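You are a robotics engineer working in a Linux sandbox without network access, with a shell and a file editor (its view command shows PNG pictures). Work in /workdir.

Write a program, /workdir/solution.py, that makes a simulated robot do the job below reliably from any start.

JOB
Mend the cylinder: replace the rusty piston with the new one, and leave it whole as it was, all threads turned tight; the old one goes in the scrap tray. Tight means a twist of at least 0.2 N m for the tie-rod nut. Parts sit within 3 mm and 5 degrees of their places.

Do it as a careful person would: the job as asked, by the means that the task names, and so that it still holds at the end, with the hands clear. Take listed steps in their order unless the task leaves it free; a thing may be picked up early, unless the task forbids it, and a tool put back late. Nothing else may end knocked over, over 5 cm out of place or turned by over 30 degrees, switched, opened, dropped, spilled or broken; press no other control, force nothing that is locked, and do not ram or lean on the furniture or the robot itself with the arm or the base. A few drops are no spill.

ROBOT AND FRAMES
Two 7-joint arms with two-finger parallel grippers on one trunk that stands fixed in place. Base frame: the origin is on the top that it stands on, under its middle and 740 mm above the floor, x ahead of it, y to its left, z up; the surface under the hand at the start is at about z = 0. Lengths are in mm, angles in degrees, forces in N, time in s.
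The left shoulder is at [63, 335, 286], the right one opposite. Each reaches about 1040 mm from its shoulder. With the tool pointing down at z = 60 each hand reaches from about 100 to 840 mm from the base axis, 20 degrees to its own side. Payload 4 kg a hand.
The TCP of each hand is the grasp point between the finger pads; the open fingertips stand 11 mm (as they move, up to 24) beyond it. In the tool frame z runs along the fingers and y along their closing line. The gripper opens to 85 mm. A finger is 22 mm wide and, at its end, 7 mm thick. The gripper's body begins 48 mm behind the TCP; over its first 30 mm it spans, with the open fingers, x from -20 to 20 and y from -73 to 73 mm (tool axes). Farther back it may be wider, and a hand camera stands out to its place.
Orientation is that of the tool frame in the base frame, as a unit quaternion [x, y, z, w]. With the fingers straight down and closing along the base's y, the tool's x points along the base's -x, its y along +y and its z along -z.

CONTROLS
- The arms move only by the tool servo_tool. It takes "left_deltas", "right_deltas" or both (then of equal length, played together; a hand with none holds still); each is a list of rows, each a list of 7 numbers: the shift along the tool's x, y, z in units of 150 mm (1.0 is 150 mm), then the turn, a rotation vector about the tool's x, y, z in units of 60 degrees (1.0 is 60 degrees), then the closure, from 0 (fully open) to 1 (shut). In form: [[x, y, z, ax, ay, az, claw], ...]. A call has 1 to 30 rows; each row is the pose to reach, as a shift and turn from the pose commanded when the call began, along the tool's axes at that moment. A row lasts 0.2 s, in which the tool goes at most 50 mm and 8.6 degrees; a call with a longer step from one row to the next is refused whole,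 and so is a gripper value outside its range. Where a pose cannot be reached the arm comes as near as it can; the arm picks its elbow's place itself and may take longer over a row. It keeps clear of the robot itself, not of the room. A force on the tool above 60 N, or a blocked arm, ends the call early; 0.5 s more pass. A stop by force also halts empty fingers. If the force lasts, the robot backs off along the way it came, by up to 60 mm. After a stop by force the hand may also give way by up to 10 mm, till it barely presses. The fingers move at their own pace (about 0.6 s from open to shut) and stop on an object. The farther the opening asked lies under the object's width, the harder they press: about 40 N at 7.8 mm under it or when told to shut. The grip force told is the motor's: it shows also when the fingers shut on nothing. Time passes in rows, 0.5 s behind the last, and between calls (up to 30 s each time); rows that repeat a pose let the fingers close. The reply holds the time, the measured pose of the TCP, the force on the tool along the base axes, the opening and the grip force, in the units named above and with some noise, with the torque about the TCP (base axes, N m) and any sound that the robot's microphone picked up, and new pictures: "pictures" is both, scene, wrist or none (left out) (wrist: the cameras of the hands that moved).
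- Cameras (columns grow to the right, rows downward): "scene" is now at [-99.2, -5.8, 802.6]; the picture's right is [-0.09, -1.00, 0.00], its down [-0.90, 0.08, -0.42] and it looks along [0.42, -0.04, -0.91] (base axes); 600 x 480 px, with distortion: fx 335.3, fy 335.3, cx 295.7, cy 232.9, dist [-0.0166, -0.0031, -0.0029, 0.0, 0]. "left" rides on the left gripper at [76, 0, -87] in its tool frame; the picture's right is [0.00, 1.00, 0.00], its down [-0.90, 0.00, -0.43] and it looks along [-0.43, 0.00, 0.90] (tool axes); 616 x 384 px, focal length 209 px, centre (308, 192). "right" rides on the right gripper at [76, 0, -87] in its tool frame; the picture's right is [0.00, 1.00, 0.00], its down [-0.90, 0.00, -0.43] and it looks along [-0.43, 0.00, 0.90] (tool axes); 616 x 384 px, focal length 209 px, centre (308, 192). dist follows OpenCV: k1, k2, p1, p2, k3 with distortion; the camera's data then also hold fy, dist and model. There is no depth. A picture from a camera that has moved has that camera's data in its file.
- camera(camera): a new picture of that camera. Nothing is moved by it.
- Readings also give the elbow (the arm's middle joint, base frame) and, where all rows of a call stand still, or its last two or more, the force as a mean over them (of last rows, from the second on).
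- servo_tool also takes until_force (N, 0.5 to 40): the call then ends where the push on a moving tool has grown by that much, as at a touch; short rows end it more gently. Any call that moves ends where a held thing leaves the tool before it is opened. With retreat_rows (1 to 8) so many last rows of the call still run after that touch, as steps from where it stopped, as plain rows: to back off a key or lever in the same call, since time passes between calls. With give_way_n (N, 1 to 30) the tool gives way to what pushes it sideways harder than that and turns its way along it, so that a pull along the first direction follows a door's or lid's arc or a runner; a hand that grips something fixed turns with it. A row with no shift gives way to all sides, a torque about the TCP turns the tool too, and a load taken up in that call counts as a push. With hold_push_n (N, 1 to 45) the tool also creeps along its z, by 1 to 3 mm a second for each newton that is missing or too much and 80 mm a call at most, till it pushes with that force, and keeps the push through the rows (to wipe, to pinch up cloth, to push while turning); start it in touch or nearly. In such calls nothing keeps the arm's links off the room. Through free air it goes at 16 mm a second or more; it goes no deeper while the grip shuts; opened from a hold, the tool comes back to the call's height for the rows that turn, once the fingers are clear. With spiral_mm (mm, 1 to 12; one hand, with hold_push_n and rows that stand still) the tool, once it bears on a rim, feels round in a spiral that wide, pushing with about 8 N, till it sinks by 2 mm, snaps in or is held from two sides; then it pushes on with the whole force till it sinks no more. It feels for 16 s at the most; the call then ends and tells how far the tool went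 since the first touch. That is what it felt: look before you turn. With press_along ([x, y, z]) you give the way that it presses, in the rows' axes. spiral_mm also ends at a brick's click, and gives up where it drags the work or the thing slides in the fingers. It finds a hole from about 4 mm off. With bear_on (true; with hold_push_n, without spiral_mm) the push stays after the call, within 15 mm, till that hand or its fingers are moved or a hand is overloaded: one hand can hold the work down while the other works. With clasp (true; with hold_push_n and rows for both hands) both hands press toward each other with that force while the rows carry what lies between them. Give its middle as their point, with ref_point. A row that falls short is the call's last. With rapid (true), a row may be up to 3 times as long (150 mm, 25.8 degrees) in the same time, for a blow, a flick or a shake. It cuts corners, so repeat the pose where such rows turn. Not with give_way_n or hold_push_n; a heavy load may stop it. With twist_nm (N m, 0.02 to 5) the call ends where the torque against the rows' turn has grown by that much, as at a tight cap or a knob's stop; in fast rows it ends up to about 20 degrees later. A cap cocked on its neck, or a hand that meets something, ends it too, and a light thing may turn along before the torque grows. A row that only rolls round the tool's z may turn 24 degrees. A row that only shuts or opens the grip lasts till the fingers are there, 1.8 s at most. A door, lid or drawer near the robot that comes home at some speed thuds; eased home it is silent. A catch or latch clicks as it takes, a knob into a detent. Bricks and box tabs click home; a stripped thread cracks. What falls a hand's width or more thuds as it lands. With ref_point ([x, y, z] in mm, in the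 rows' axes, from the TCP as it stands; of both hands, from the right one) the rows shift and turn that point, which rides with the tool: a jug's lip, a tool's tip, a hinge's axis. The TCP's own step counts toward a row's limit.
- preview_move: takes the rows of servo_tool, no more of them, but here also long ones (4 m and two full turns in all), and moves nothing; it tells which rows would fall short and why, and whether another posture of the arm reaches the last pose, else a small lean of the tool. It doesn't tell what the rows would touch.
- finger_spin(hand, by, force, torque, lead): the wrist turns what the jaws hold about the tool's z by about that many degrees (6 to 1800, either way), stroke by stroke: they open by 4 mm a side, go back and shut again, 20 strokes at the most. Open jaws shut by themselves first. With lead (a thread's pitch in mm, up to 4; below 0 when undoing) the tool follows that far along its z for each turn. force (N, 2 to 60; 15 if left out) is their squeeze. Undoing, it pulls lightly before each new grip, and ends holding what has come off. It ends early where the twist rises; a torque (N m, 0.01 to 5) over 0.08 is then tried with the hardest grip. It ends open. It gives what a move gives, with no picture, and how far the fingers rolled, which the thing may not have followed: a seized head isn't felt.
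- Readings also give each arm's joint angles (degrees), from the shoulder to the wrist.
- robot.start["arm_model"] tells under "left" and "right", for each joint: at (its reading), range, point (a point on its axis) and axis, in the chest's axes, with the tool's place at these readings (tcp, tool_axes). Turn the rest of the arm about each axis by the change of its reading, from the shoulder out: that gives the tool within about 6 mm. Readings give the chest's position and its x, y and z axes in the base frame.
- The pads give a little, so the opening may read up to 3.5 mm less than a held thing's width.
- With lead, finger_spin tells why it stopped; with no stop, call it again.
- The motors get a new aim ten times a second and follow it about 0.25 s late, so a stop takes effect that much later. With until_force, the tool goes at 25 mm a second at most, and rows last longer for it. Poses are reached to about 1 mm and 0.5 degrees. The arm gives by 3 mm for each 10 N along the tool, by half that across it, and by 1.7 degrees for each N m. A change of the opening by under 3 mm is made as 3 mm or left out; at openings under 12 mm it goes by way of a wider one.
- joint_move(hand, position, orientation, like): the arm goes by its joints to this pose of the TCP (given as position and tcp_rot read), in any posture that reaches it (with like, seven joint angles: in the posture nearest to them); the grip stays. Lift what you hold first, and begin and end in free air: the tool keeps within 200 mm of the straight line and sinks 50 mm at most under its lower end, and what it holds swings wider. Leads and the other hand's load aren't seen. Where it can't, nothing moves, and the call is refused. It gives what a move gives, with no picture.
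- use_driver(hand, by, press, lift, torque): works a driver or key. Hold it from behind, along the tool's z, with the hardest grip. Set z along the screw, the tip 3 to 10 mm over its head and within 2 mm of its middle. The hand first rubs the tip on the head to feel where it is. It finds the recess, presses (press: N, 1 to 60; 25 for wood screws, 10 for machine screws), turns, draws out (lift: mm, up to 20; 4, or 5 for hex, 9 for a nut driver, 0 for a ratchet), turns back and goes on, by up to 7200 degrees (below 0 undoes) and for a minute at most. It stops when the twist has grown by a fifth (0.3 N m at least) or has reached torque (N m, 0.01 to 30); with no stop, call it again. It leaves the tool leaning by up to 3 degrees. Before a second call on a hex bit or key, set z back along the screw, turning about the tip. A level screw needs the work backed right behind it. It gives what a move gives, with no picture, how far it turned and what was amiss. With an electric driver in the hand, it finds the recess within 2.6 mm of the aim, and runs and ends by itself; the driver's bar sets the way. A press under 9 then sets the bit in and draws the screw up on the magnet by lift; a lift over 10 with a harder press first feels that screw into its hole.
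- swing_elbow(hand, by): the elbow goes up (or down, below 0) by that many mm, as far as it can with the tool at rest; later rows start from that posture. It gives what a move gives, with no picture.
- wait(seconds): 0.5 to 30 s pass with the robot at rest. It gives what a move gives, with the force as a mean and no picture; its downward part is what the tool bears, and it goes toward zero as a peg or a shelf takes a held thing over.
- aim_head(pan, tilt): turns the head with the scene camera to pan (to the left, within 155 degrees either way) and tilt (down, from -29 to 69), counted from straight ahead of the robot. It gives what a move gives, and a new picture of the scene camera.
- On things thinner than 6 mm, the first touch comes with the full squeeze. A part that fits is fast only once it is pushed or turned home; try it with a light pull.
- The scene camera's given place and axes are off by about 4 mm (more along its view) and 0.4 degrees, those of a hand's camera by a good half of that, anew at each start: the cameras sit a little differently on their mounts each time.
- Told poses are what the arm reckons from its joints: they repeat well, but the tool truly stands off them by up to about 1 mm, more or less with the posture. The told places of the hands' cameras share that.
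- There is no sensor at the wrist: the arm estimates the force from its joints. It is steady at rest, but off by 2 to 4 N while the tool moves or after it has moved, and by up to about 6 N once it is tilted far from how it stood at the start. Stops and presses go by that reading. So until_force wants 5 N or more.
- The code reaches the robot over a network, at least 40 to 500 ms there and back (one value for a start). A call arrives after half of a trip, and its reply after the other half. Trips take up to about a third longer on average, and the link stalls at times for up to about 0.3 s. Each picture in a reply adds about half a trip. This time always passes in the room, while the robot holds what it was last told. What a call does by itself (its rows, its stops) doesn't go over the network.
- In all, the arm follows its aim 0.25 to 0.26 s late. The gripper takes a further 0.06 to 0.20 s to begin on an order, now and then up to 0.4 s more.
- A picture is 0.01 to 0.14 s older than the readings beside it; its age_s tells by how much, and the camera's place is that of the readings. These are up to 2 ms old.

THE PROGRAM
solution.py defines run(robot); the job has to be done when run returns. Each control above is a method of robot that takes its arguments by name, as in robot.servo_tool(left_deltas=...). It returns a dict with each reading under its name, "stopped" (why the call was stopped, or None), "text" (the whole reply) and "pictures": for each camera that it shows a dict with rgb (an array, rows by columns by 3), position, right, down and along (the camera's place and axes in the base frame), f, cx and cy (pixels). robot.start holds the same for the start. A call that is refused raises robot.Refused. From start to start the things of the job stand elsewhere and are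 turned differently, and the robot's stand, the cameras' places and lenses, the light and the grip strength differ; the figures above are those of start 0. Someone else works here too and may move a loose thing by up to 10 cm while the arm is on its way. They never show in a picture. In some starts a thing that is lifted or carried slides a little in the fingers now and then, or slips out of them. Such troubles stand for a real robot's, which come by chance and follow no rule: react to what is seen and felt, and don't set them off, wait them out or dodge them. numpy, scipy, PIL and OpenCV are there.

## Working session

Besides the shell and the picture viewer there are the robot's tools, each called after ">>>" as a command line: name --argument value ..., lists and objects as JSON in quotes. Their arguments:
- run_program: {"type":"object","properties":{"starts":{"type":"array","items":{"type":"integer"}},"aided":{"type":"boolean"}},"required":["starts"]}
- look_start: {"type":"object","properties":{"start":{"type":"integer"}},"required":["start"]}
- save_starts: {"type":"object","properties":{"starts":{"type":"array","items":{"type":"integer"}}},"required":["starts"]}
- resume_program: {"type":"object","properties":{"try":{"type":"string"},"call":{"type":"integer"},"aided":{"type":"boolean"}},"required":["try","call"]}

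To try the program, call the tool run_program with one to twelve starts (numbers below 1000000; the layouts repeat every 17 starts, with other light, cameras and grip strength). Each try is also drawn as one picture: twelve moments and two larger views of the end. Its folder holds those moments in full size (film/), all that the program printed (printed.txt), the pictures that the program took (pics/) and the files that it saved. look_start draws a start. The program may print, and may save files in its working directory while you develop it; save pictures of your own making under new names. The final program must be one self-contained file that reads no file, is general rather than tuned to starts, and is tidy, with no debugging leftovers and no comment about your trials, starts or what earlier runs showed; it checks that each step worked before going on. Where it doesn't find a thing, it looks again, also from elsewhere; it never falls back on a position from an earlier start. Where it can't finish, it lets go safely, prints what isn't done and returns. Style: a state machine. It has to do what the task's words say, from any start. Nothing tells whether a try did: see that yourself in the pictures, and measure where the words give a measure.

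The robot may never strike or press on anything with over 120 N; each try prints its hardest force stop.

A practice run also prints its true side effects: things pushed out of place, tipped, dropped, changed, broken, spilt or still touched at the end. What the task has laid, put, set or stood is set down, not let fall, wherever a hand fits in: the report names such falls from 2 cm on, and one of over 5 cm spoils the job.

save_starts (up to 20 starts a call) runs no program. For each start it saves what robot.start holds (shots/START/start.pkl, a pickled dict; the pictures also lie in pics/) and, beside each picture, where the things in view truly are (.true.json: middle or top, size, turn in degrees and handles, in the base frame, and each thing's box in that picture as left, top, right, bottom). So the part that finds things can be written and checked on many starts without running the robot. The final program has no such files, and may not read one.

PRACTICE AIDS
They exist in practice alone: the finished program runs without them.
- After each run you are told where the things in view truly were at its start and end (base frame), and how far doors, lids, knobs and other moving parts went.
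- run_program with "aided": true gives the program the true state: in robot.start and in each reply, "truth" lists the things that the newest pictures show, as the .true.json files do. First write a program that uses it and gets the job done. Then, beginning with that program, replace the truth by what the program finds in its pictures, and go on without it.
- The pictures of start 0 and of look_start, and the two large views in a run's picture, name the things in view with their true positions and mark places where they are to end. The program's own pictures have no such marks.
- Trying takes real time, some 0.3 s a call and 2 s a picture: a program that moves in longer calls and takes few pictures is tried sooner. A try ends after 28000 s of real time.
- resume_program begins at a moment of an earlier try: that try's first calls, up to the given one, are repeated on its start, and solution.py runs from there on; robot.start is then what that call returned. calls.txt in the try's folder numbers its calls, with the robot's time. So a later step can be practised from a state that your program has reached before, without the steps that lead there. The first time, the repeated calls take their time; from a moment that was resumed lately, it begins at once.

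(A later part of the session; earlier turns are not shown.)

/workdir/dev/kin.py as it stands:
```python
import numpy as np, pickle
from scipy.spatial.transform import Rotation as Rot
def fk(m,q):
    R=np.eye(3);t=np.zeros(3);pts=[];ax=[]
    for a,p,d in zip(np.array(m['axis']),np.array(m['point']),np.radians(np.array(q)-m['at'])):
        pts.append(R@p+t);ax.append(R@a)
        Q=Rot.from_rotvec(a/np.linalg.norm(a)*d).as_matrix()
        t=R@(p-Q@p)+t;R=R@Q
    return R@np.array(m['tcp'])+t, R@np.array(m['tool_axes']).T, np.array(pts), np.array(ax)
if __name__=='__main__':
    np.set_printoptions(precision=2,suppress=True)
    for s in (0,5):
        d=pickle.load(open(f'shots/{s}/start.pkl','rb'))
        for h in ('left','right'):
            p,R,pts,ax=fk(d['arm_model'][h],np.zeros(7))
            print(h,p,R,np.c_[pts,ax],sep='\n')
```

View /tmp/m1.png

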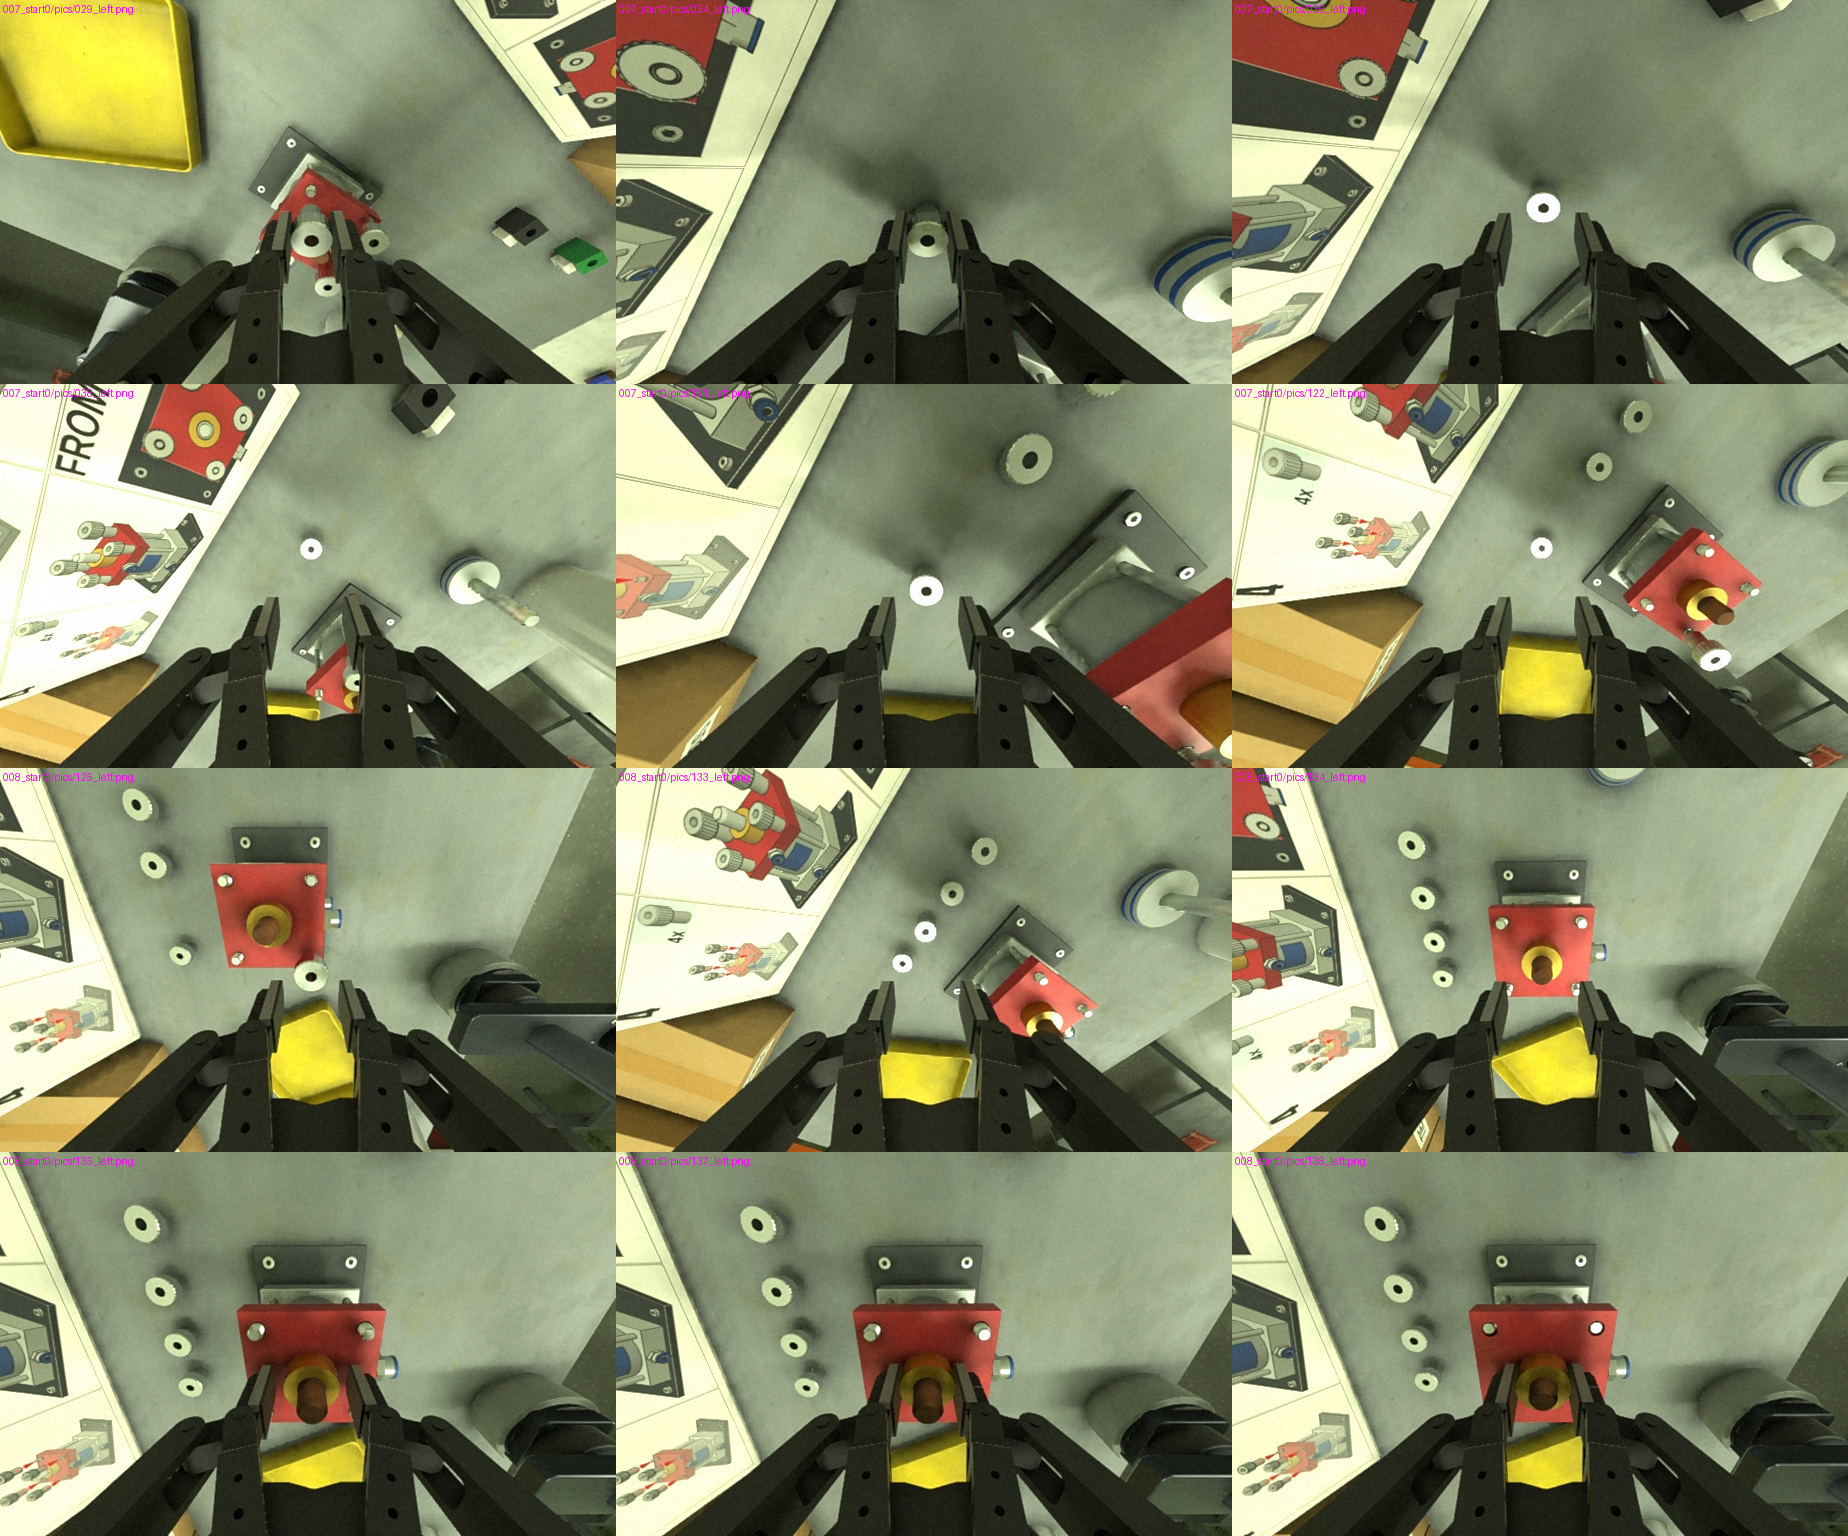

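View /tmp/m2.png

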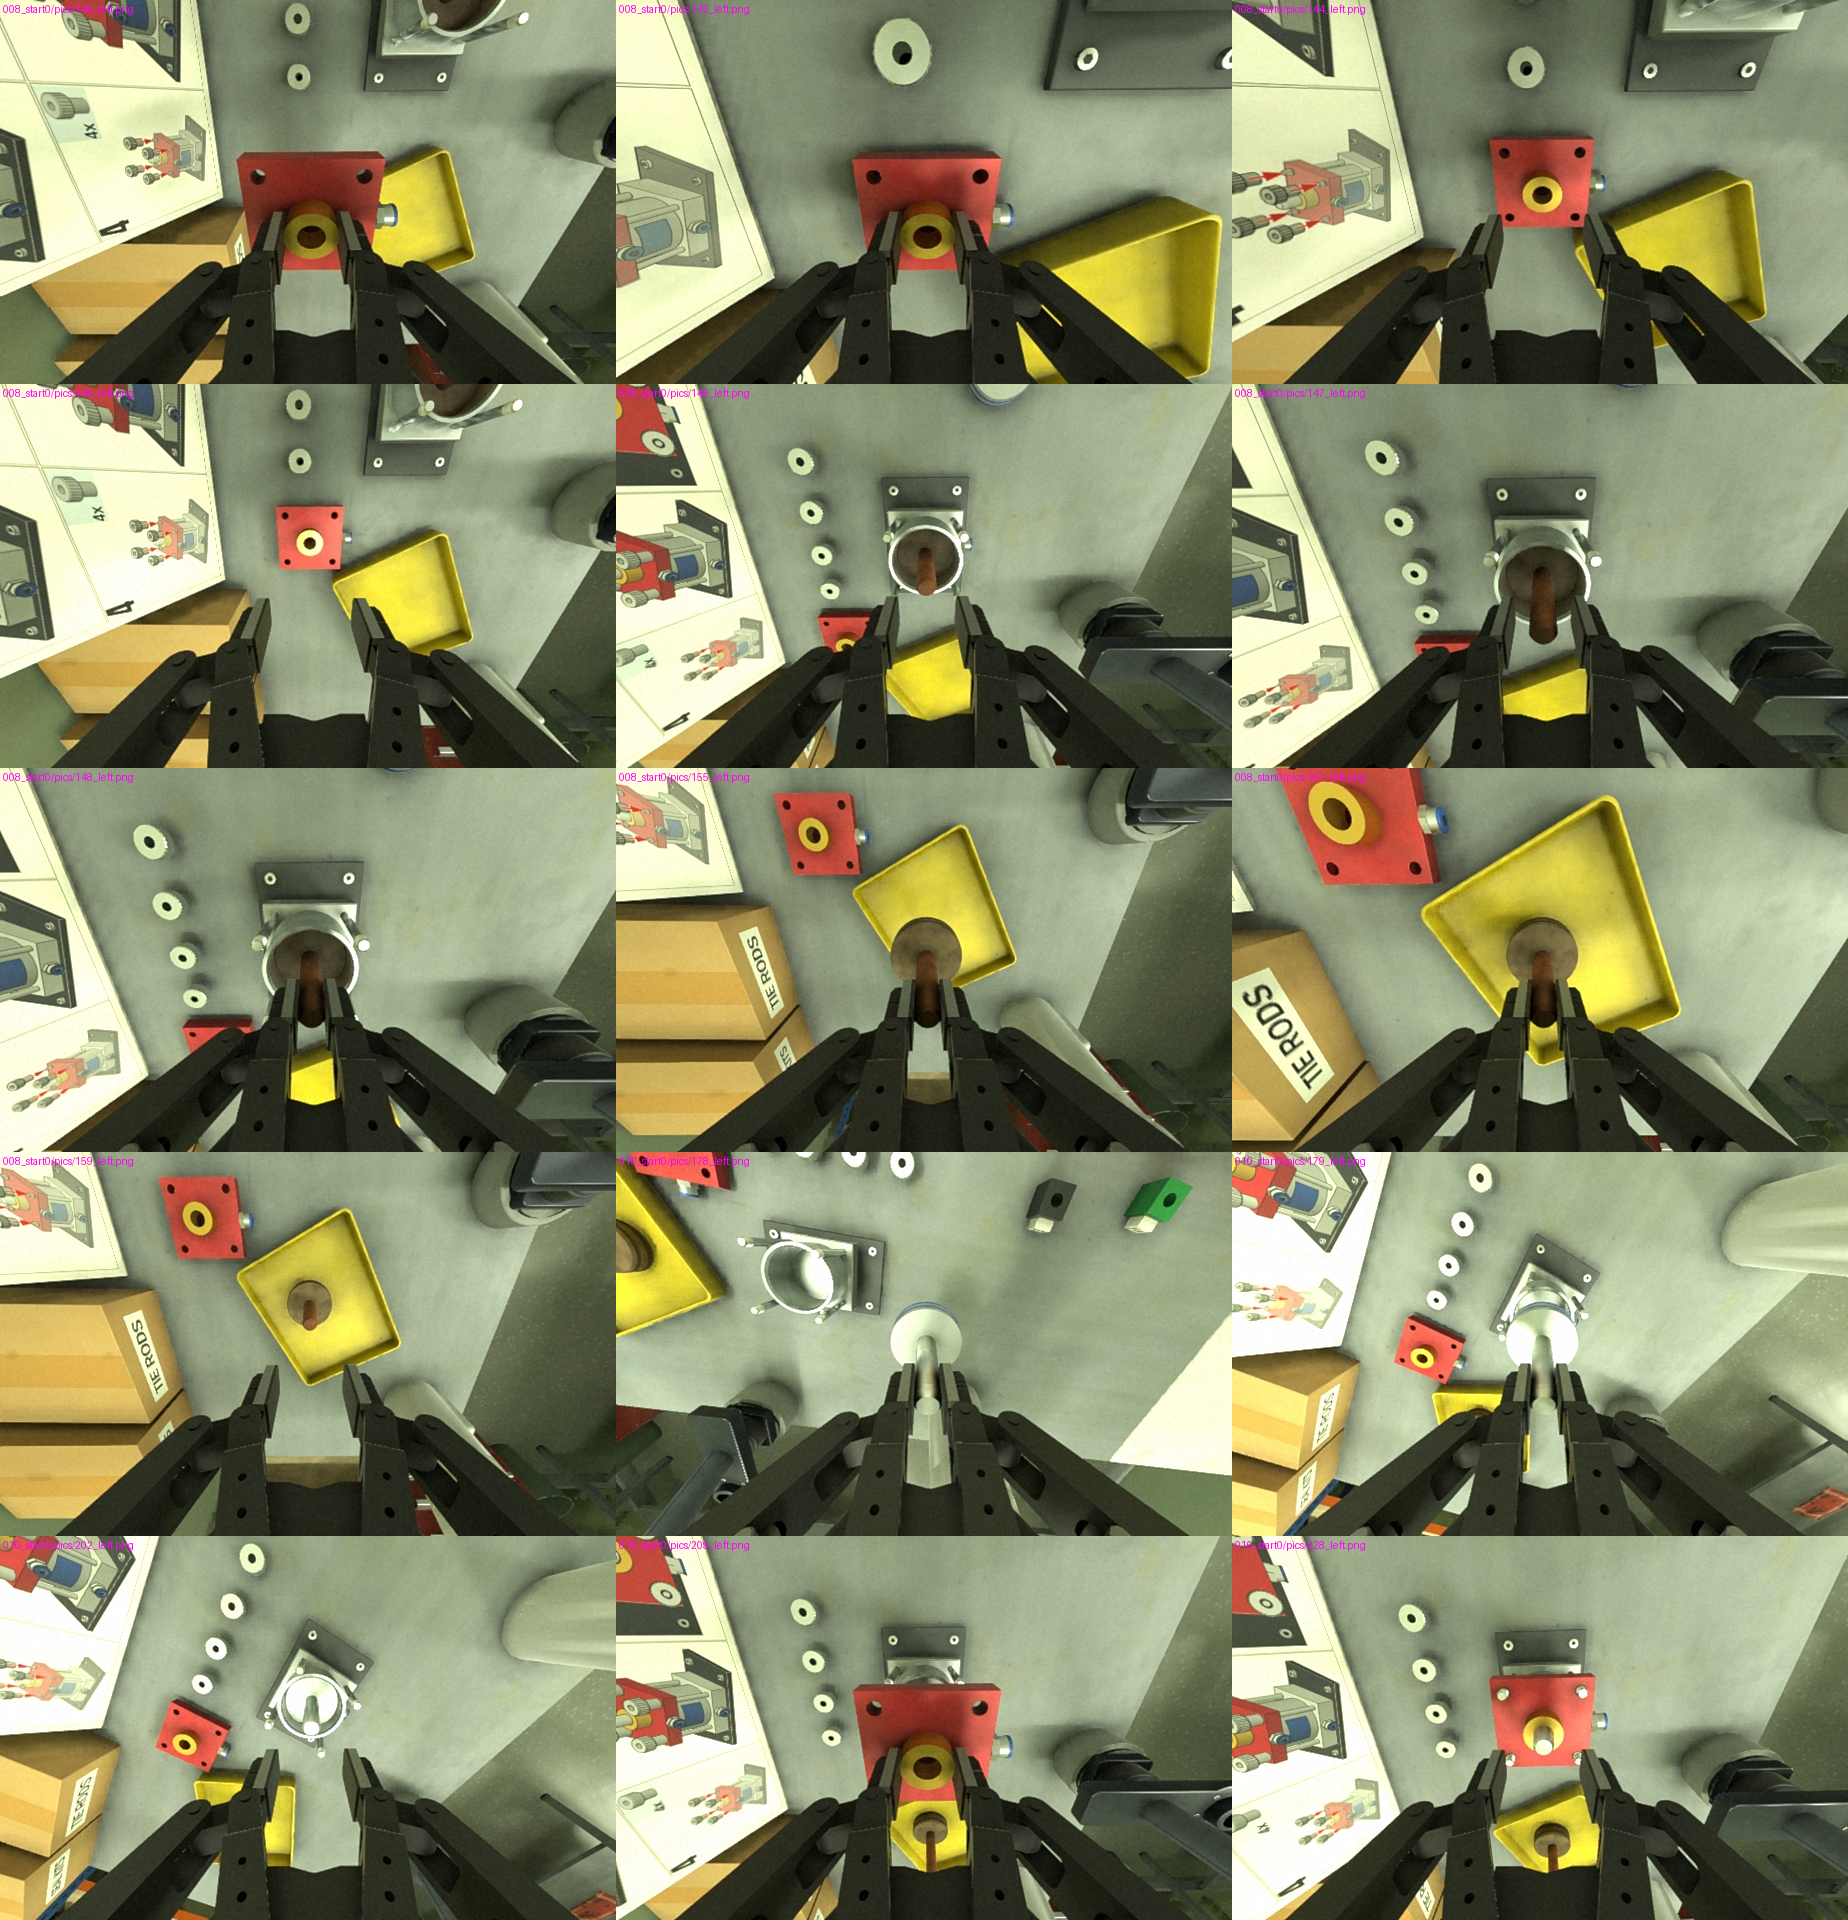

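```bash
cd /workdir; grep -E "undo" runs/007_start0/printed.txt | sed -E 's/(left|right) joints allow.*//' | cut -c1-230 | head -16; echo; sed -E 's/(left|right) joints allow.*//' runs/006_start0/printed.txt | cut -c1-230 | tail -32; grep -i "fall short" runs/010_start0/printed.txt | cut -c1-900
```

```text
t15.8 undo0 p [285.3 -79.9 129.3] err [0.3  0.1  0.61] [-0.14  0.07  0.53] yaw -144.5 F [0.9, 3.7, 2.3] M [-0.1, -0.16, 0.15] w 24.4 38.6 q [101.8, 50.9, 72.7, 99.1, -51.7, 70.9, -51.1] None 
t23.0 undo1 p [285.1 -79.9 129.4] err [0.1  0.1  0.01] [-0.4   0.12  0.38] yaw -144.6 F [0.4, 3.3, -0.1] M [-0.09, -0.34, 0.07] w 25.2 39.1 q [101.9, 51.0, 73.2, 99.3, -52.4, 71.1, -50.4] None 
t29.9 undo2 p [284.8 -80.  130.7] err [-0.2   0.    0.62] [-0.33 -0.1   0.38] yaw -144.6 F [1.5, 3.2, -0.2] M [0.07, 0.03, 0.1] w 25.2 32.4 q [102.1, 51.0, 73.2, 99.2, -52.1, 71.0, -50.7] None 
t37.2 undo3 p [284.7 -80.2 131.1] err [-0.3  -0.2   0.32] [-0.25  0.04  0.53] yaw -144.5 F [1.3, 2.8, 0.3] M [-0.04, -0.05, 0.16] w 24.4 39.1 q [102.0, 50.9, 73.2, 99.1, -52.0, 71.2, -50.9] None 
t44.2 undo4 p [284.6 -80.3 131.8] err [-0.4  -0.3   0.33] [-0.07 -0.14  0.17] yaw -144.8 F [0.1, 2.8, 0.4] M [-0.03, -0.11, 0.15] w 25.2 38.8 q [102.2, 50.9, 73.2, 98.9, -51.7, 71.3, -50.9] None 
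t51.3 undo5 p [284.7 -80.2 132.7] err [-0.3  -0.2   0.53] [-0.36  0.01  0.02] yaw -145.0 F [-2.2, 2.9, 0.2] M [-0.07, -0.1, 0.15] w 25.2 32.7 q [102.1, 50.7, 73.2, 99.0, -51.7, 71.2, -50.6] None 
t58.7 undo6 p [284.8 -80.1 133.4] err [-0.2  -0.1   0.54] [-0.4   0.12  0.28] yaw -144.7 F [-1.3, 3.1, 1.0] M [0.15, -0.32, 0.11] w 24.4 39.0 q [102.0, 50.7, 73.3, 99.0, -51.9, 71.4, -50.7] None 
t65.8 undo7 p [285.1 -79.9 134.2] err [0.1  0.1  0.64] [-0.51  0.08  0.38] yaw -144.6 F [-0.4, 3.2, 0.4] M [0.15, -0.04, 0.16] w 24.8 38.7 q [102.1, 50.9, 73.8, 99.1, -52.3, 71.8, -50.4] None 
t73.0 undo8 p [285.2 -80.  134.8] err [0.2  0.   0.55] [-0.36  0.01  0.53] yaw -144.5 F [-0.6, 5.5, -0.2] M [-0.19, -0.12, 0.02] w 25.2 33.5 q [102.2, 50.8, 73.7, 98.9, -51.9, 71.7, -51.0] None 
t80.0 undo9 p [284.7 -80.4 135.5] err [-0.3  -0.4   0.56] [-0.36  0.01  0.17] yaw -144.8 F [-3.2, 3.1, 0.0] M [-0.07, -0.11, 0.15] w 24.4 39.6 q [102.2, 50.5, 73.4, 98.9, -51.5, 71.5, -50.9] None 
t87.5 undo10 p [284.4 -80.5 138.9] err [-0.6  -0.5   0.26] [0.11 0.03 0.02] yaw -145.0 F [-1.7, 0.6, -1.3] M [-0.02, -0.34, 0.25] w 24.8 33.3 q [102.0, 49.8, 72.7, 98.2, -50.2, 71.6, -52.0] None 
t111.7 undo0 p [ 284.4 -142.7  129.6] err [-0.6  -0.7   0.91] [-0.36  0.37 -0.09] yaw -145.1 F [-3.8, 0.0, 0.7] M [-0.36, -0.3, 0.08] w 24.4 39.4 q [101.5, 59.3, 77.5, 87.2, -58.7, 80.9, -55.2] None 
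t119.2 undo1 p [ 284.7 -142.5  130. ] err [-0.3  -0.5   0.61] [-0.53  0.55 -0.2 ] yaw -145.2 F [-2.0, 0.8, 0.6] M [-0.16, -0.16, 0.13] w 25.2 39.0 q [101.5, 59.5, 77.9, 87.3, -59.1, 81.3, -54.7] None 
t126.3 undo2 p [ 284.2 -142.6  131. ] err [-0.8  -0.6   0.92] [-0.39  0.48  0.02] yaw -145.0 F [-4.7, 2.7, -0.7] M [-0.01, 0.05, 0.16] w 25.2 32.2 q [101.5, 59.4, 77.9, 87.1, -59.0, 81.4, -55.2] None 
t133.6 undo3 p [ 284.1 -142.7  132.3] err [-0.9  -0.7   1.52] [-0.5   0.44 -0.2 ] yaw -145.2 F [-5.0, 3.3, 0.6] M [-0.08, 0.01, 0.19] w 24.4 39.2 q [101.5, 59.2, 77.8, 87.1, -58.8, 81.3, -55.1] None 
t141.3 undo4 p [ 284.5 -142.4  132.6] err [-0.5  -0.4   1.13] [-0.36  0.37  0.28] yaw -144.7 F [-3.5, 3.0, 0.0] M [-0.04, 0.0, 0.26] w 25.2 39.3 q [101.7, 59.5, 78.3, 87.1, -59.0, 81.6, -55.4] None 

t58.3 tight p [284.9 -80.  127.7] err [-0.1  0.2 -0.1] [-0.24 -0.02  1.06] yaw 77.2 F [-0.6, 0.2, 0.9] M [0.05, 0.02, 0.63] w 25.2 39.2 q [55.7, 33.1, -8.2, 97.3, 5.9, 49.9, 36.5] None 
t59.8 tight p [284.9 -79.9 127.7] err [-0.1  0.3 -0.1] [-0.24 -0.02  0.86] yaw 75.0 F [-2.1, 0.1, 0.8] M [-0.11, -0.42, 0.23] w 25.2 39.4 q [55.3, 33.1, -8.8, 97.3, 6.3, 49.9, 38.2] None 
   T [285.0, -80.0, 108.0] -110.0
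t61.8 tight p [284.9 -79.9 127.7] err [-0.1  0.3 -0.1] [-0.24 -0.01  0.98] yaw 73.2 F [-1.6, 0.5, 1.3] M [0.01, -0.21, 0.47] w 25.2 39.5 q [54.9, 33.2, -9.3, 97.3, 6.7, 49.9, 39.8] None 
t63.2 tight p [284.8 -80.  127.7] err [-0.2  0.2 -0.1] [-0.24 -0.    0.69] yaw 70.9 F [-0.8, 0.6, 0.2] M [0.02, -0.21, 0.56] w 25.2 39.7 q [54.5, 33.3, -9.9, 97.3, 7.2, 50.0, 41.6] None 
t64.8 tight p [284.9 -80.  127.6] err [-0.1  0.2 -0.2] [-0.24  0.01  1.03] yaw 69.2 F [-1.0, 0.0, 0.6] M [-0.07, -0.21, 0.58] w 25.2 39.5 q [54.2, 33.3, -10.4, 97.3, 7.5, 50.0, 43.0] None 
   T [285.0, -80.0, 108.0] -111.0
t66.8 tight p [284.9 -79.9 127.6] err [-0.1  0.3 -0.2] [-0.24  0.01  0.97] yaw 67.2 F [-1.7, -0.3, 0.8] M [0.05, -0.29, 0.39] w 25.2 39.7 q [53.8, 33.4, -11.0, 97.2, 8.0, 50.1, 44.8] None 
t68.2 tight p [284.8 -80.  127.6] err [-0.2  0.2 -0.2] [-0.24  0.02  0.65] yaw 64.8 F [-0.9, -0.2, 0.8] M [0.07, -0.02, 0.32] w 25.2 39.6 q [53.4, 33.4, -11.6, 97.2, 8.5, 50.1, 46.5] None 
t69.7 tight p [284.8 -80.  127.6] err [-0.2  0.2 -0.2] [-0.24  0.03  0.74] yaw 62.9 F [-0.7, -0.1, 1.4] M [0.02, -0.2, 0.27] w 25.2 39.3 q [53.1, 33.5, -12.2, 97.2, 8.8, 50.2, 48.0] None 
   T [285.0, -80.0, 108.0] -111.0
t71.6 tight p [284.9 -79.9 127.6] err [-0.1  0.3 -0.2] [-0.08 -0.01  0.74] yaw 60.9 F [-1.5, -0.5, 0.9] M [0.09, -0.31, 0.2] w 24.8 38.2 q [52.8, 33.6, -12.7, 97.2, 9.3, 50.2, 49.7] None 
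t73.1 tight p [284.8 -80.  127.6] err [-0.2  0.2 -0.2] [-0.08 -0.01  0.48] yaw 58.7 F [-0.9, -0.5, 0.7] M [0.04, 0.09, 0.23] w 24.8 38.5 q [52.4, 33.6, -13.4, 97.1, 9.8, 50.3, 51.5] None 
t74.6 tight p [284.9 -79.8 127.6] err [-0.1  0.4 -0.2] [-0.07 -0.    0.63] yaw 56.8 F [-0.6, 0.0, 0.8] M [-0.04, 0.04, 0.25] w 24.8 37.9 q [52.0, 33.7, -13.9, 97.1, 10.2, 50.4, 53.1] None 
   T [285.0, -80.0, 108.0] -111.0
t76.5 tight p [284.9 -79.8 127.6] err [-0.1  0.4 -0.2] [-0.07  0.    0.58] yaw 54.8 F [0.8, -0.9, 1.2] M [0.17, 0.08, 0.35] w 24.4 37.5 q [51.7, 33.8, -14.4, 97.1, 10.6, 50.4, 54.7] None 
t78.0 tight p [284.9 -79.8 127.6] err [-0.1  0.4 -0.2] [-0.02 -0.1   0.89] yaw 53.1 F [-0.5, -0.3, 1.5] M [0.04, -0.1, 0.54] w 24.4 37.5 q [51.4, 33.8, -14.9, 97.1, 11.0, 50.5, 56.0] None 
t79.4 tight p [284.9 -79.8 127.6] err [-0.1  0.4 -0.2] [-0.02 -0.1   1.1 ] yaw 51.3 F [-0.6, -1.3, 1.3] M [0.08, -0.09, 0.46] w 24.4 38.2 q [51.1, 33.9, -15.4, 97.1, 11.4, 50.5, 57.5] None 
   T [285.0, -80.0, 108.0] -112.0
t81.4 tight p [285.  -79.7 127.6] err [ 0.   0.5 -0.2] [-0.02 -0.09  1.25] yaw 49.4 F [-2.0, 0.5, 0.6] M [-0.08, -0.3, 0.48] w 24.8 38.1 q [50.7, 33.9, -16.0, 97.1, 11.7, 50.5, 59.0] None 
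t82.8 tight p [285.2 -79.6 127.5] err [ 0.2  0.6 -0.3] [-0.17 -0.03  0.99] yaw 47.2 F [-0.8, 0.9, 0.7] M [-0.23, -0.25, 0.36] w 24.8 38.2 q [50.2, 34.0, -16.6, 97.1, 12.1, 50.6, 60.9] None 
t84.3 tight p [285.  -79.8 127.5] err [ 0.   0.4 -0.3] [ 0.09 -0.05  0.99] yaw 45.2 F [-1.6, 1.8, 2.4] M [-0.24, -0.34, 0.35] w 24.8 38.8 q [49.9, 34.2, -17.2, 97.0, 12.6, 50.8, 62.6] None 
   T [285.0, -80.0, 108.0] -113.0
t86.2 tight p [285.1 -79.7 127.4] err [ 0.1  0.5 -0.4] [-0.06  0.02  1.14] yaw 43.3 F [-1.3, 0.4, 0.4] M [-0.04, -0.17, 0.58] w 25.2 39.2 q [49.5, 34.2, -17.7, 97.0, 13.0, 50.8, 64.2] None 
t87.8 tight p [284.9 -79.9 127.4] err [-0.1  0.3 -0.4] [-0.06  0.02  0.78] yaw 41.0 F [-2.0, -0.6, 0.4] M [0.2, -0.32, 0.47] w 25.2 40.1 q [49.1, 34.4, -18.4, 96.9, 13.4, 50.9, 66.0] None 
t89.2 tight p [285.1 -79.7 127.4] err [ 0.1  0.5 -0.4] [-0.16 -0.01  0.96] yaw 39.2 F [-1.5, -0.6, 0.4] M [0.21, -0.37, 0.33] w 25.2 39.6 q [48.7, 34.4, -18.9, 97.0, 13.8, 50.8, 67.6] None 
   T [285.0, -80.0, 108.0] -113.0
t91.1 play p [284.8 -79.7 127.7] err [-0.2  0.5 -0.1] [-0.16 -0.01  0.6 ] yaw 38.8 F [-1.2, -0.4, -0.3] M [0.11, -0.13, 0.06] w 32.8 0.1 q [48.7, 34.4, -19.0, 97.0, 13.9, 50.9, 67.7] None 
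   T [285.0, -80.0, 108.0] -113.0
t104.2 spin {'by': 90, 'force': 15, 'lead': 1.25, 'torque': 0.3} p [285.2 -79.7 127.5] err [ 0.2  0.5 -0.3] [ -0.03   0.04 -18.96] yaw 19.2 F [-0.6, 0.2, 0.5] M [0.0, -0.16, 0.11] w 37.6 0.1 q [45.0, 35.4, -24.8, 96.8, 18.2, 51.7,
dict_keys(['stopped', 'text', 'time_s', 'left_position', 'left_tcp_rot', 'left_ft_force', 'left_mean force', 'left_moment', 'left_grip_width', 'left_grip_force', 'left_joint angles', 'left_elbow', 'right_position', 'right_tcp_rot'
   T [285.0, -80.0, 108.0] -114.0
{'stopped': None, 'text': 'left hand would fall short: row 2, 3, 4, 5 (row 2: the arm would meet the other arm; short by 14.0 mm and 0.0 degrees; no clear posture reaches the last pose from here; it does with the tool turned by [-15.0, -3.0, 0.0] degrees about the base axes)', 'left hand would fall short': 'row 2, 3, 4, 5 (row 2: the arm would meet the other arm; short by 14.0 mm and 0.0 degrees; no clear posture reaches the last pose from here; it does with the tool turned by [-15.0, -3.0, 0.0] degrees about the base axes)', 'truth': [{'name': 'new piston', 'centre': [184.0, -280.0, 83.0], 'size': [62.0, 62.0, 100.0], 'yaw': 142.0, 'tilt': 0, 'foot_top_z': [33.0, 133.0]}, {'name': 'cylinder head', 'centre': [363.0, 40.0, 18.0], 'size': [84.0, 98.0, 36.0], 'yaw': -90.0, 'tilt': 0, 'foot_top_z': [0.0, 36.0]}, {'name': 'tie-rod nut', 'centre': [380.0, -100.0, 14.0], 'size': [25.0, 25.0, 28
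```

```bash
cd /workdir; python dev/kin.py | head -30; python - <<'E'
import json
for s in range(17):
    T=json.load(open(f'shots/{s}/pics/000_scene.true.json'))['things']
    print(s,[(t['name'][:5]+t['name'][-3:],t['centre'][:2]) for t in T if any(k in t['name'] for k in('leaflet','carton','solenoid'))][:6])
E
```

```text
left
[  59.98  328.61 1044.64]
[[-1. -0.  0.]
 [ 0. -1. -0.]
 [ 0. -0.  1.]]
[[  60.    330.   -128.3     0.      0.     -1.  ]
 [  59.99  335.39    0.     -0.      1.      0.  ]
 [  60.01  341.74  210.38    0.      0.      1.  ]
 [  59.95  335.39  420.81    0.      1.      0.  ]
 [  60.04  328.99  629.23    0.     -0.      1.  ]
 [  60.02  328.84  735.14    0.      1.     -0.  ]
 [  59.97  328.62  902.64    0.     -0.      1.  ]]
right
[  60.03 -328.63 1044.53]
[[-1.  0. -0.]
 [-0. -1.  0.]
 [-0.  0.  1.]]
[[  60.   -330.   -128.3     0.      0.      1.  ]
 [  59.95 -335.41    0.     -0.      1.      0.  ]
 [  60.05 -341.76  210.37   -0.      0.     -1.  ]
 [  60.05 -335.4   420.71   -0.      1.      0.  ]
 [  59.98 -329.04  629.14    0.     -0.     -1.  ]
 [  59.97 -328.89  735.03    0.      1.      0.  ]
 [  59.97 -328.64  902.53    0.     -0.     -1.  ]]
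left
[  59.86  328.67 1044.6 ]
[[-1.  0. -0.]
 [-0. -1.  0.]
 [-0.  0.  1.]]
[[  60.    330.   -128.3     0.      0.     -1.  ]
0 [('cylinlet', [582.0, -111.0]), ('blackoid', [369.0, -371.0]), ('stockton', [599.0, 206.0]), ('greenoid', [389.0, -491.0]), ('stockton', [599.0, -428.0]), ('stockton', [599.0, -608.0])]
1 [('greenoid', [389.0, -541.0]), ('stockton', [599.0, -478.0]), ('blackoid', [369.0, -421.0]), ('cylinlet', [548.0, -161.0]), ('stockton', [599.0, -658.0]), ('stockton', [599.0, 156.0])]
2 []
3 [('cylinlet', [541.0, 40.0]), ('stockton', [599.0, 536.0]), ('blackoid', [369.0, -221.0]), ('stockton', [599.0, 356.0]), ('stockton', [599.0, -278.0])]
4 [('cylinlet', [573.0, -111.0]), ('stockton', [599.0, 206.0]), ('stockton', [599.0, -428.0]), ('blackoid', [369.0, -371.0]), ('greenoid', [389.0, -491.0]), ('stockton', [599.0, 386.0])]
5 [('cylinlet', [529.0, -160.0]), ('stockton', [599.0, 156.0]), ('blackoid', [369.0, -421.0]), ('greenoid', [389.0, -541.0]), ('stockton', [599.0, 336.0]), ('stockton', [599.0, -478.0])]
6 [('cylinlet', [511.0, 39.0]), ('stockton', [549.0, 356.0]), ('blackoid', [319.0, -221.0]), ('stockton', [549.0, -278.0]), ('stockton', [549.0, 536.0])]
7 [('blackoid', [369.0, -371.0]), ('stockton', [599.0, -428.0]), ('cylinlet', [570.0, -114.0]), ('greenoid', [389.0, -491.0]), ('stockton', [599.0, -608.0]), ('stockton', [599.0, 206.0])]
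8 [('stockton', [599.0, -478.0]), ('stockton', [599.0, -658.0]), ('greenoid', [389.0, -541.0]), ('blackoid', [369.0, -421.0]), ('cylinlet', [548.0, -161.0]), ('stockton', [599.0, -856.0])]
9 [('blackoid', [369.0, -471.0]), ('stockton', [599.0, -528.0]), ('greenoid', [389.0, -591.0]), ('cylinlet', [543.0, -212.0]), ('stockton', [599.0, -708.0]), ('stockton', [599.0, 106.0])]
10 [('cylinlet', [548.0, -11.0]), ('blackoid', [369.0, -271.0]), ('stockton', [599.0, -328.0]), ('stockton', [599.0, 306.0]), ('greenoid', [389.0, -391.0]), ('stockton', [599.0, 486.0])]
11 [('cylinlet', [501.0, -111.0]), ('stockton', [599.0, 206.0]), ('blackoid', [369.0, -371.0]), ('greenoid', [389.0, -491.0]), ('stockton', [599.0, -428.0]), ('stockton', [599.0, 386.0])]
12 [('cylinlet', [548.0, -11.0]), ('blackoid', [369.0, -271.0]), ('stockton', [599.0, -328.0]), ('greenoid', [389.0, -391.0]), ('stockton', [599.0, 306.0])]
13 [('cylinlet', [404.0, -161.0]), ('greenoid', [339.0, -541.0]), ('stockton', [549.0, -478.0]), ('blackoid', [319.0, -421.0]), ('stockton', [549.0, 156.0]), ('stockton', [549.0, -658.0])]
14 [('blackoid', [369.0, -371.0]), ('cylinlet', [526.0, -111.0]), ('greenoid', [389.0, -491.0]), ('stockton', [599.0, 206.0]), ('stockton', [599.0, -428.0])]
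15 [('cylinlet', [517.0, -11.0]), ('stockton', [549.0, 306.0]), ('blackoid', [319.0, -271.0]), ('stockton', [549.0, 486.0]), ('stockton', [549.0, -328.0])]
16 [('cylinlet', [553.0, -12.0]), ('blackoid', [369.0, -271.0]), ('stockton', [599.0, 306.0]), ('stockton', [599.0, -328.0]), ('greenoid', [389.0, -391.0]), ('stockton', [599.0, 486.0])]
```

```bash
mkdir -p /workdir/dev && cd /workdir && cat > dev/probe1.py <<'E'
import numpy as np, json
from scipy.spatial.transform import Rotation as Rot
np.set_printoptions(precision=1, suppress=True, linewidth=200)
SHOULDER_Z, UPPER_ARM, FOREARM, HAND = 286., 421., 314., 309.5
def wrap(a): return (a + 180.) % 360. - 180.
def bearing(v): return float(np.degrees(np.arctan2(v[1], v[0])))
def unit(a): return np.array([np.cos(np.radians(a)), np.sin(np.radians(a))])
def frame(heading, tilt=0.):
    return Rot.from_euler('z', heading, degrees=True).as_matrix() @ np.diag([1., -1., -1.]) @ Rot.from_euler('y', tilt, degrees=True).as_matrix()
class Arm:
    def __init__(s, robot, name):
        s.robot, s.name = robot, name
        s.side = 1 if name == 'left' else -1
        s.base = np.array(robot.start['arm_model'][name]['point'][0][:2])
        s.opening = 85.
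        s.read(robot.start)
    def read(s, r):
        s.r = r
        s.p = np.array(r[s.name+'_position'], float)
        s.R = Rot.from_quat(r[s.name+'_tcp_rot']).as_matrix()
        s.q = np.array(r[s.name+'_joint angles'])
        s.heading = bearing(s.R[:, 1]) + 90
        s.tilt = float(np.degrees(np.arctan2(-s.R[2, 0] * -1, -s.R[2, 2])))
    def az(s, p): return bearing(np.array(p[:2]) - s.base)
    def like(s, p, heading, tilt=0.):
        w = np.array(p, float) - HAND*frame(heading, tilt)[:, 2]
        v = np.array([np.linalg.norm(w[:2]-s.base), w[2]-SHOULDER_Z]); d = min(np.linalg.norm(v), 734)
        q4 = 180 - np.degrees(np.arccos((UPPER_ARM**2+FOREARM**2-d*d)/(2*UPPER_ARM*FOREARM)))
        q2 = 90 - bearing(v) - np.degrees(np.arccos((UPPER_ARM**2+d*d-FOREARM**2)/(2*UPPER_ARM*d)))
        roll = wrap(heading - s.az(w))
        return [float(x) for x in (-s.side*s.az(w), q2, 0, q4, 0, 180-q2-q4-tilt*np.cos(np.radians(roll)), -s.side*roll)]
    def joint(s, p, heading, tilt=0.):
        like = s.like(p, heading, tilt)
        try:
            r = s.robot.joint_move(hand=s.name, position=[float(x) for x in p], orientation=[float(x) for x in Rot.from_matrix(frame(heading, tilt)).as_quat()], like=like)
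        except s.robot.Refused as e:
            print('REFUSED', s.name, p, e); return False
        s.read(r); print(r['time_s'], s.name, 'joint', s.p, 'like', np.array(like), 'q', s.q, r['stopped'])
        return True
    def path(s, a, b, step=40., turn=8.):
        def polar(p, h, t):
            return np.array([np.linalg.norm(np.array(p[:2])-s.base), s.az(p), p[2], wrap(h-s.az(p)), t])
        A, B = polar(*a), polar(*b)
        d = B-A
        n = int(max(1, np.ceil(np.linalg.norm([d[0], np.radians(d[1])*max(A[0], B[0]), d[2]])/step), np.ceil(np.hypot(d[1]+d[3], d[4])/turn)))
        out = []
        for k in range(1, n+1):
            r, az, z, roll, t = A+d*k/n
            out.append((np.r_[s.base+r*unit(az), z], frame(az+roll, t)))
        return out
    def rows(s, poses, origin):
        p0, R0 = origin
        return [[*map(float, R0.T@(p-p0)/150), *map(float, Rot.from_matrix(R0.T@R).as_rotvec(degrees=True)/60), 1-s.opening/85] for p, R in poses]
    def preview(s, *way):
        poses = []; a = (s.p, s.heading, s.tilt)
        for b in way:
            poses += s.path(a, b, 150, 30); a = b
        r = s.robot.preview_move(**{s.name+'_deltas': s.rows(poses[:30], (s.p, s.R))})
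        return r.get(s.name+' hand would fall short'), len(poses), r['text']
    def go(s, p, heading, tilt=0., **kw):
        poses = s.path((s.p, s.heading, s.tilt), (p, heading, tilt)); o = (s.p, s.R)
        for i in range(0, len(poses), 30):
            part = poses[i:i+30]
            r = s.robot.servo_tool(**{s.name+'_deltas': s.rows(part, o)}, **kw); o = part[-1]
        s.read(r)
        e = Rot.from_matrix(s.R@frame(heading, tilt).T).as_rotvec(degrees=True)
        print(r['time_s'], s.name, 'go', np.array(p), 'err', s.p-p, e, 'q', s.q, r['stopped'], [l for l in r['text'].split('\n') if 'reach' in l])
    def pic(s):
        return s.robot.camera(camera=s.name)

def run(robot):
    T = {}
    for t in robot.start['truth']: T.setdefault(t['name'], t)
    arms = [Arm(robot, n) for n in ('left', 'right')]
    for a in sorted(arms, key=lambda a: -a.side*a.p[1]):
        a.joint([260, 560*a.side, 400], 0)
    r = robot.aim_head(pan=0, tilt=69)
    for t in r['truth']: T.setdefault(t['name'], t)
    for a in arms:
        for t in a.pic()['truth']: T.setdefault(t['name'], t)
    C = np.array(T['rusty piston']['centre'][:2]); P = np.array(T['new piston']['centre'][:2]); Y = np.array(T['scrap tray']['top'][:2])
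    a = arms[0] if C[1] < -50 else arms[1]
    print('C', C, 'P', P, 'Y', Y, a.name)
    az = a.az(C)
    a.go([*C, 330], az); a.joint([*C, 330], az); a.pic()
    a.go([*C, 250], az); a.pic()
    for roll in (-120, -40, 40, 120):
        w = ([*C, 180], az+roll, 0)
        s = a.preview(w)
        if s[0]: print('roll', roll, s[0][:150]); continue
        a.go(*w); a.go(*w); a.pic()
    a.go([*C, 200], az); a.opening = 35
    for dx in (-31, 31):
        for dy in (-31, 31):
            N = C+[dx, dy]; n = a.az(N)
            for sg in (-1, 1):
                s = a.preview(([*N, 200], n, 0), ([*N, 128], n, 0), ([*N, 128], n+sg*130, 0))
                print('nut', dx, dy, sg, s[1], s[0] and s[0][:110])
    a.go([*C, 240], az)
    ok = []
    for tilt in (0, 15, -15, 25, -25):
        for roll in (0, -60, 60, -120, 120):
            h = a.az(P)+roll
            s = a.preview(([*P, 200], h, tilt), ([*P, 96], h, tilt))
            if not s[0]: ok.append((tilt, roll))
            elif roll == 0: print('piston', tilt, roll, s[1], s[0][:110])
    print('piston ok', ok, 'dist', [np.linalg.norm(P-b.base) for b in arms])
    if ok:
        tilt, roll = ok[0]
        a.go([*P, 200], a.az(P)+roll, tilt); a.pic()
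        a.go([*P, 150], a.az(P)+roll, tilt); a.pic()
        a.go([*P, 200], a.az(P)+roll, tilt)
        a.go([*C, 240], az)
    s = a.preview(([*Y, 240], a.az(Y), 0), ([*Y, 100], a.az(Y), 0)); print('tray', s[0] and s[0][:110])
    if not s[0]:
        a.go([*Y, 240], a.az(Y)); a.pic()
E
cp dev/probe1.py solution.py
```

```text
(no output)
```

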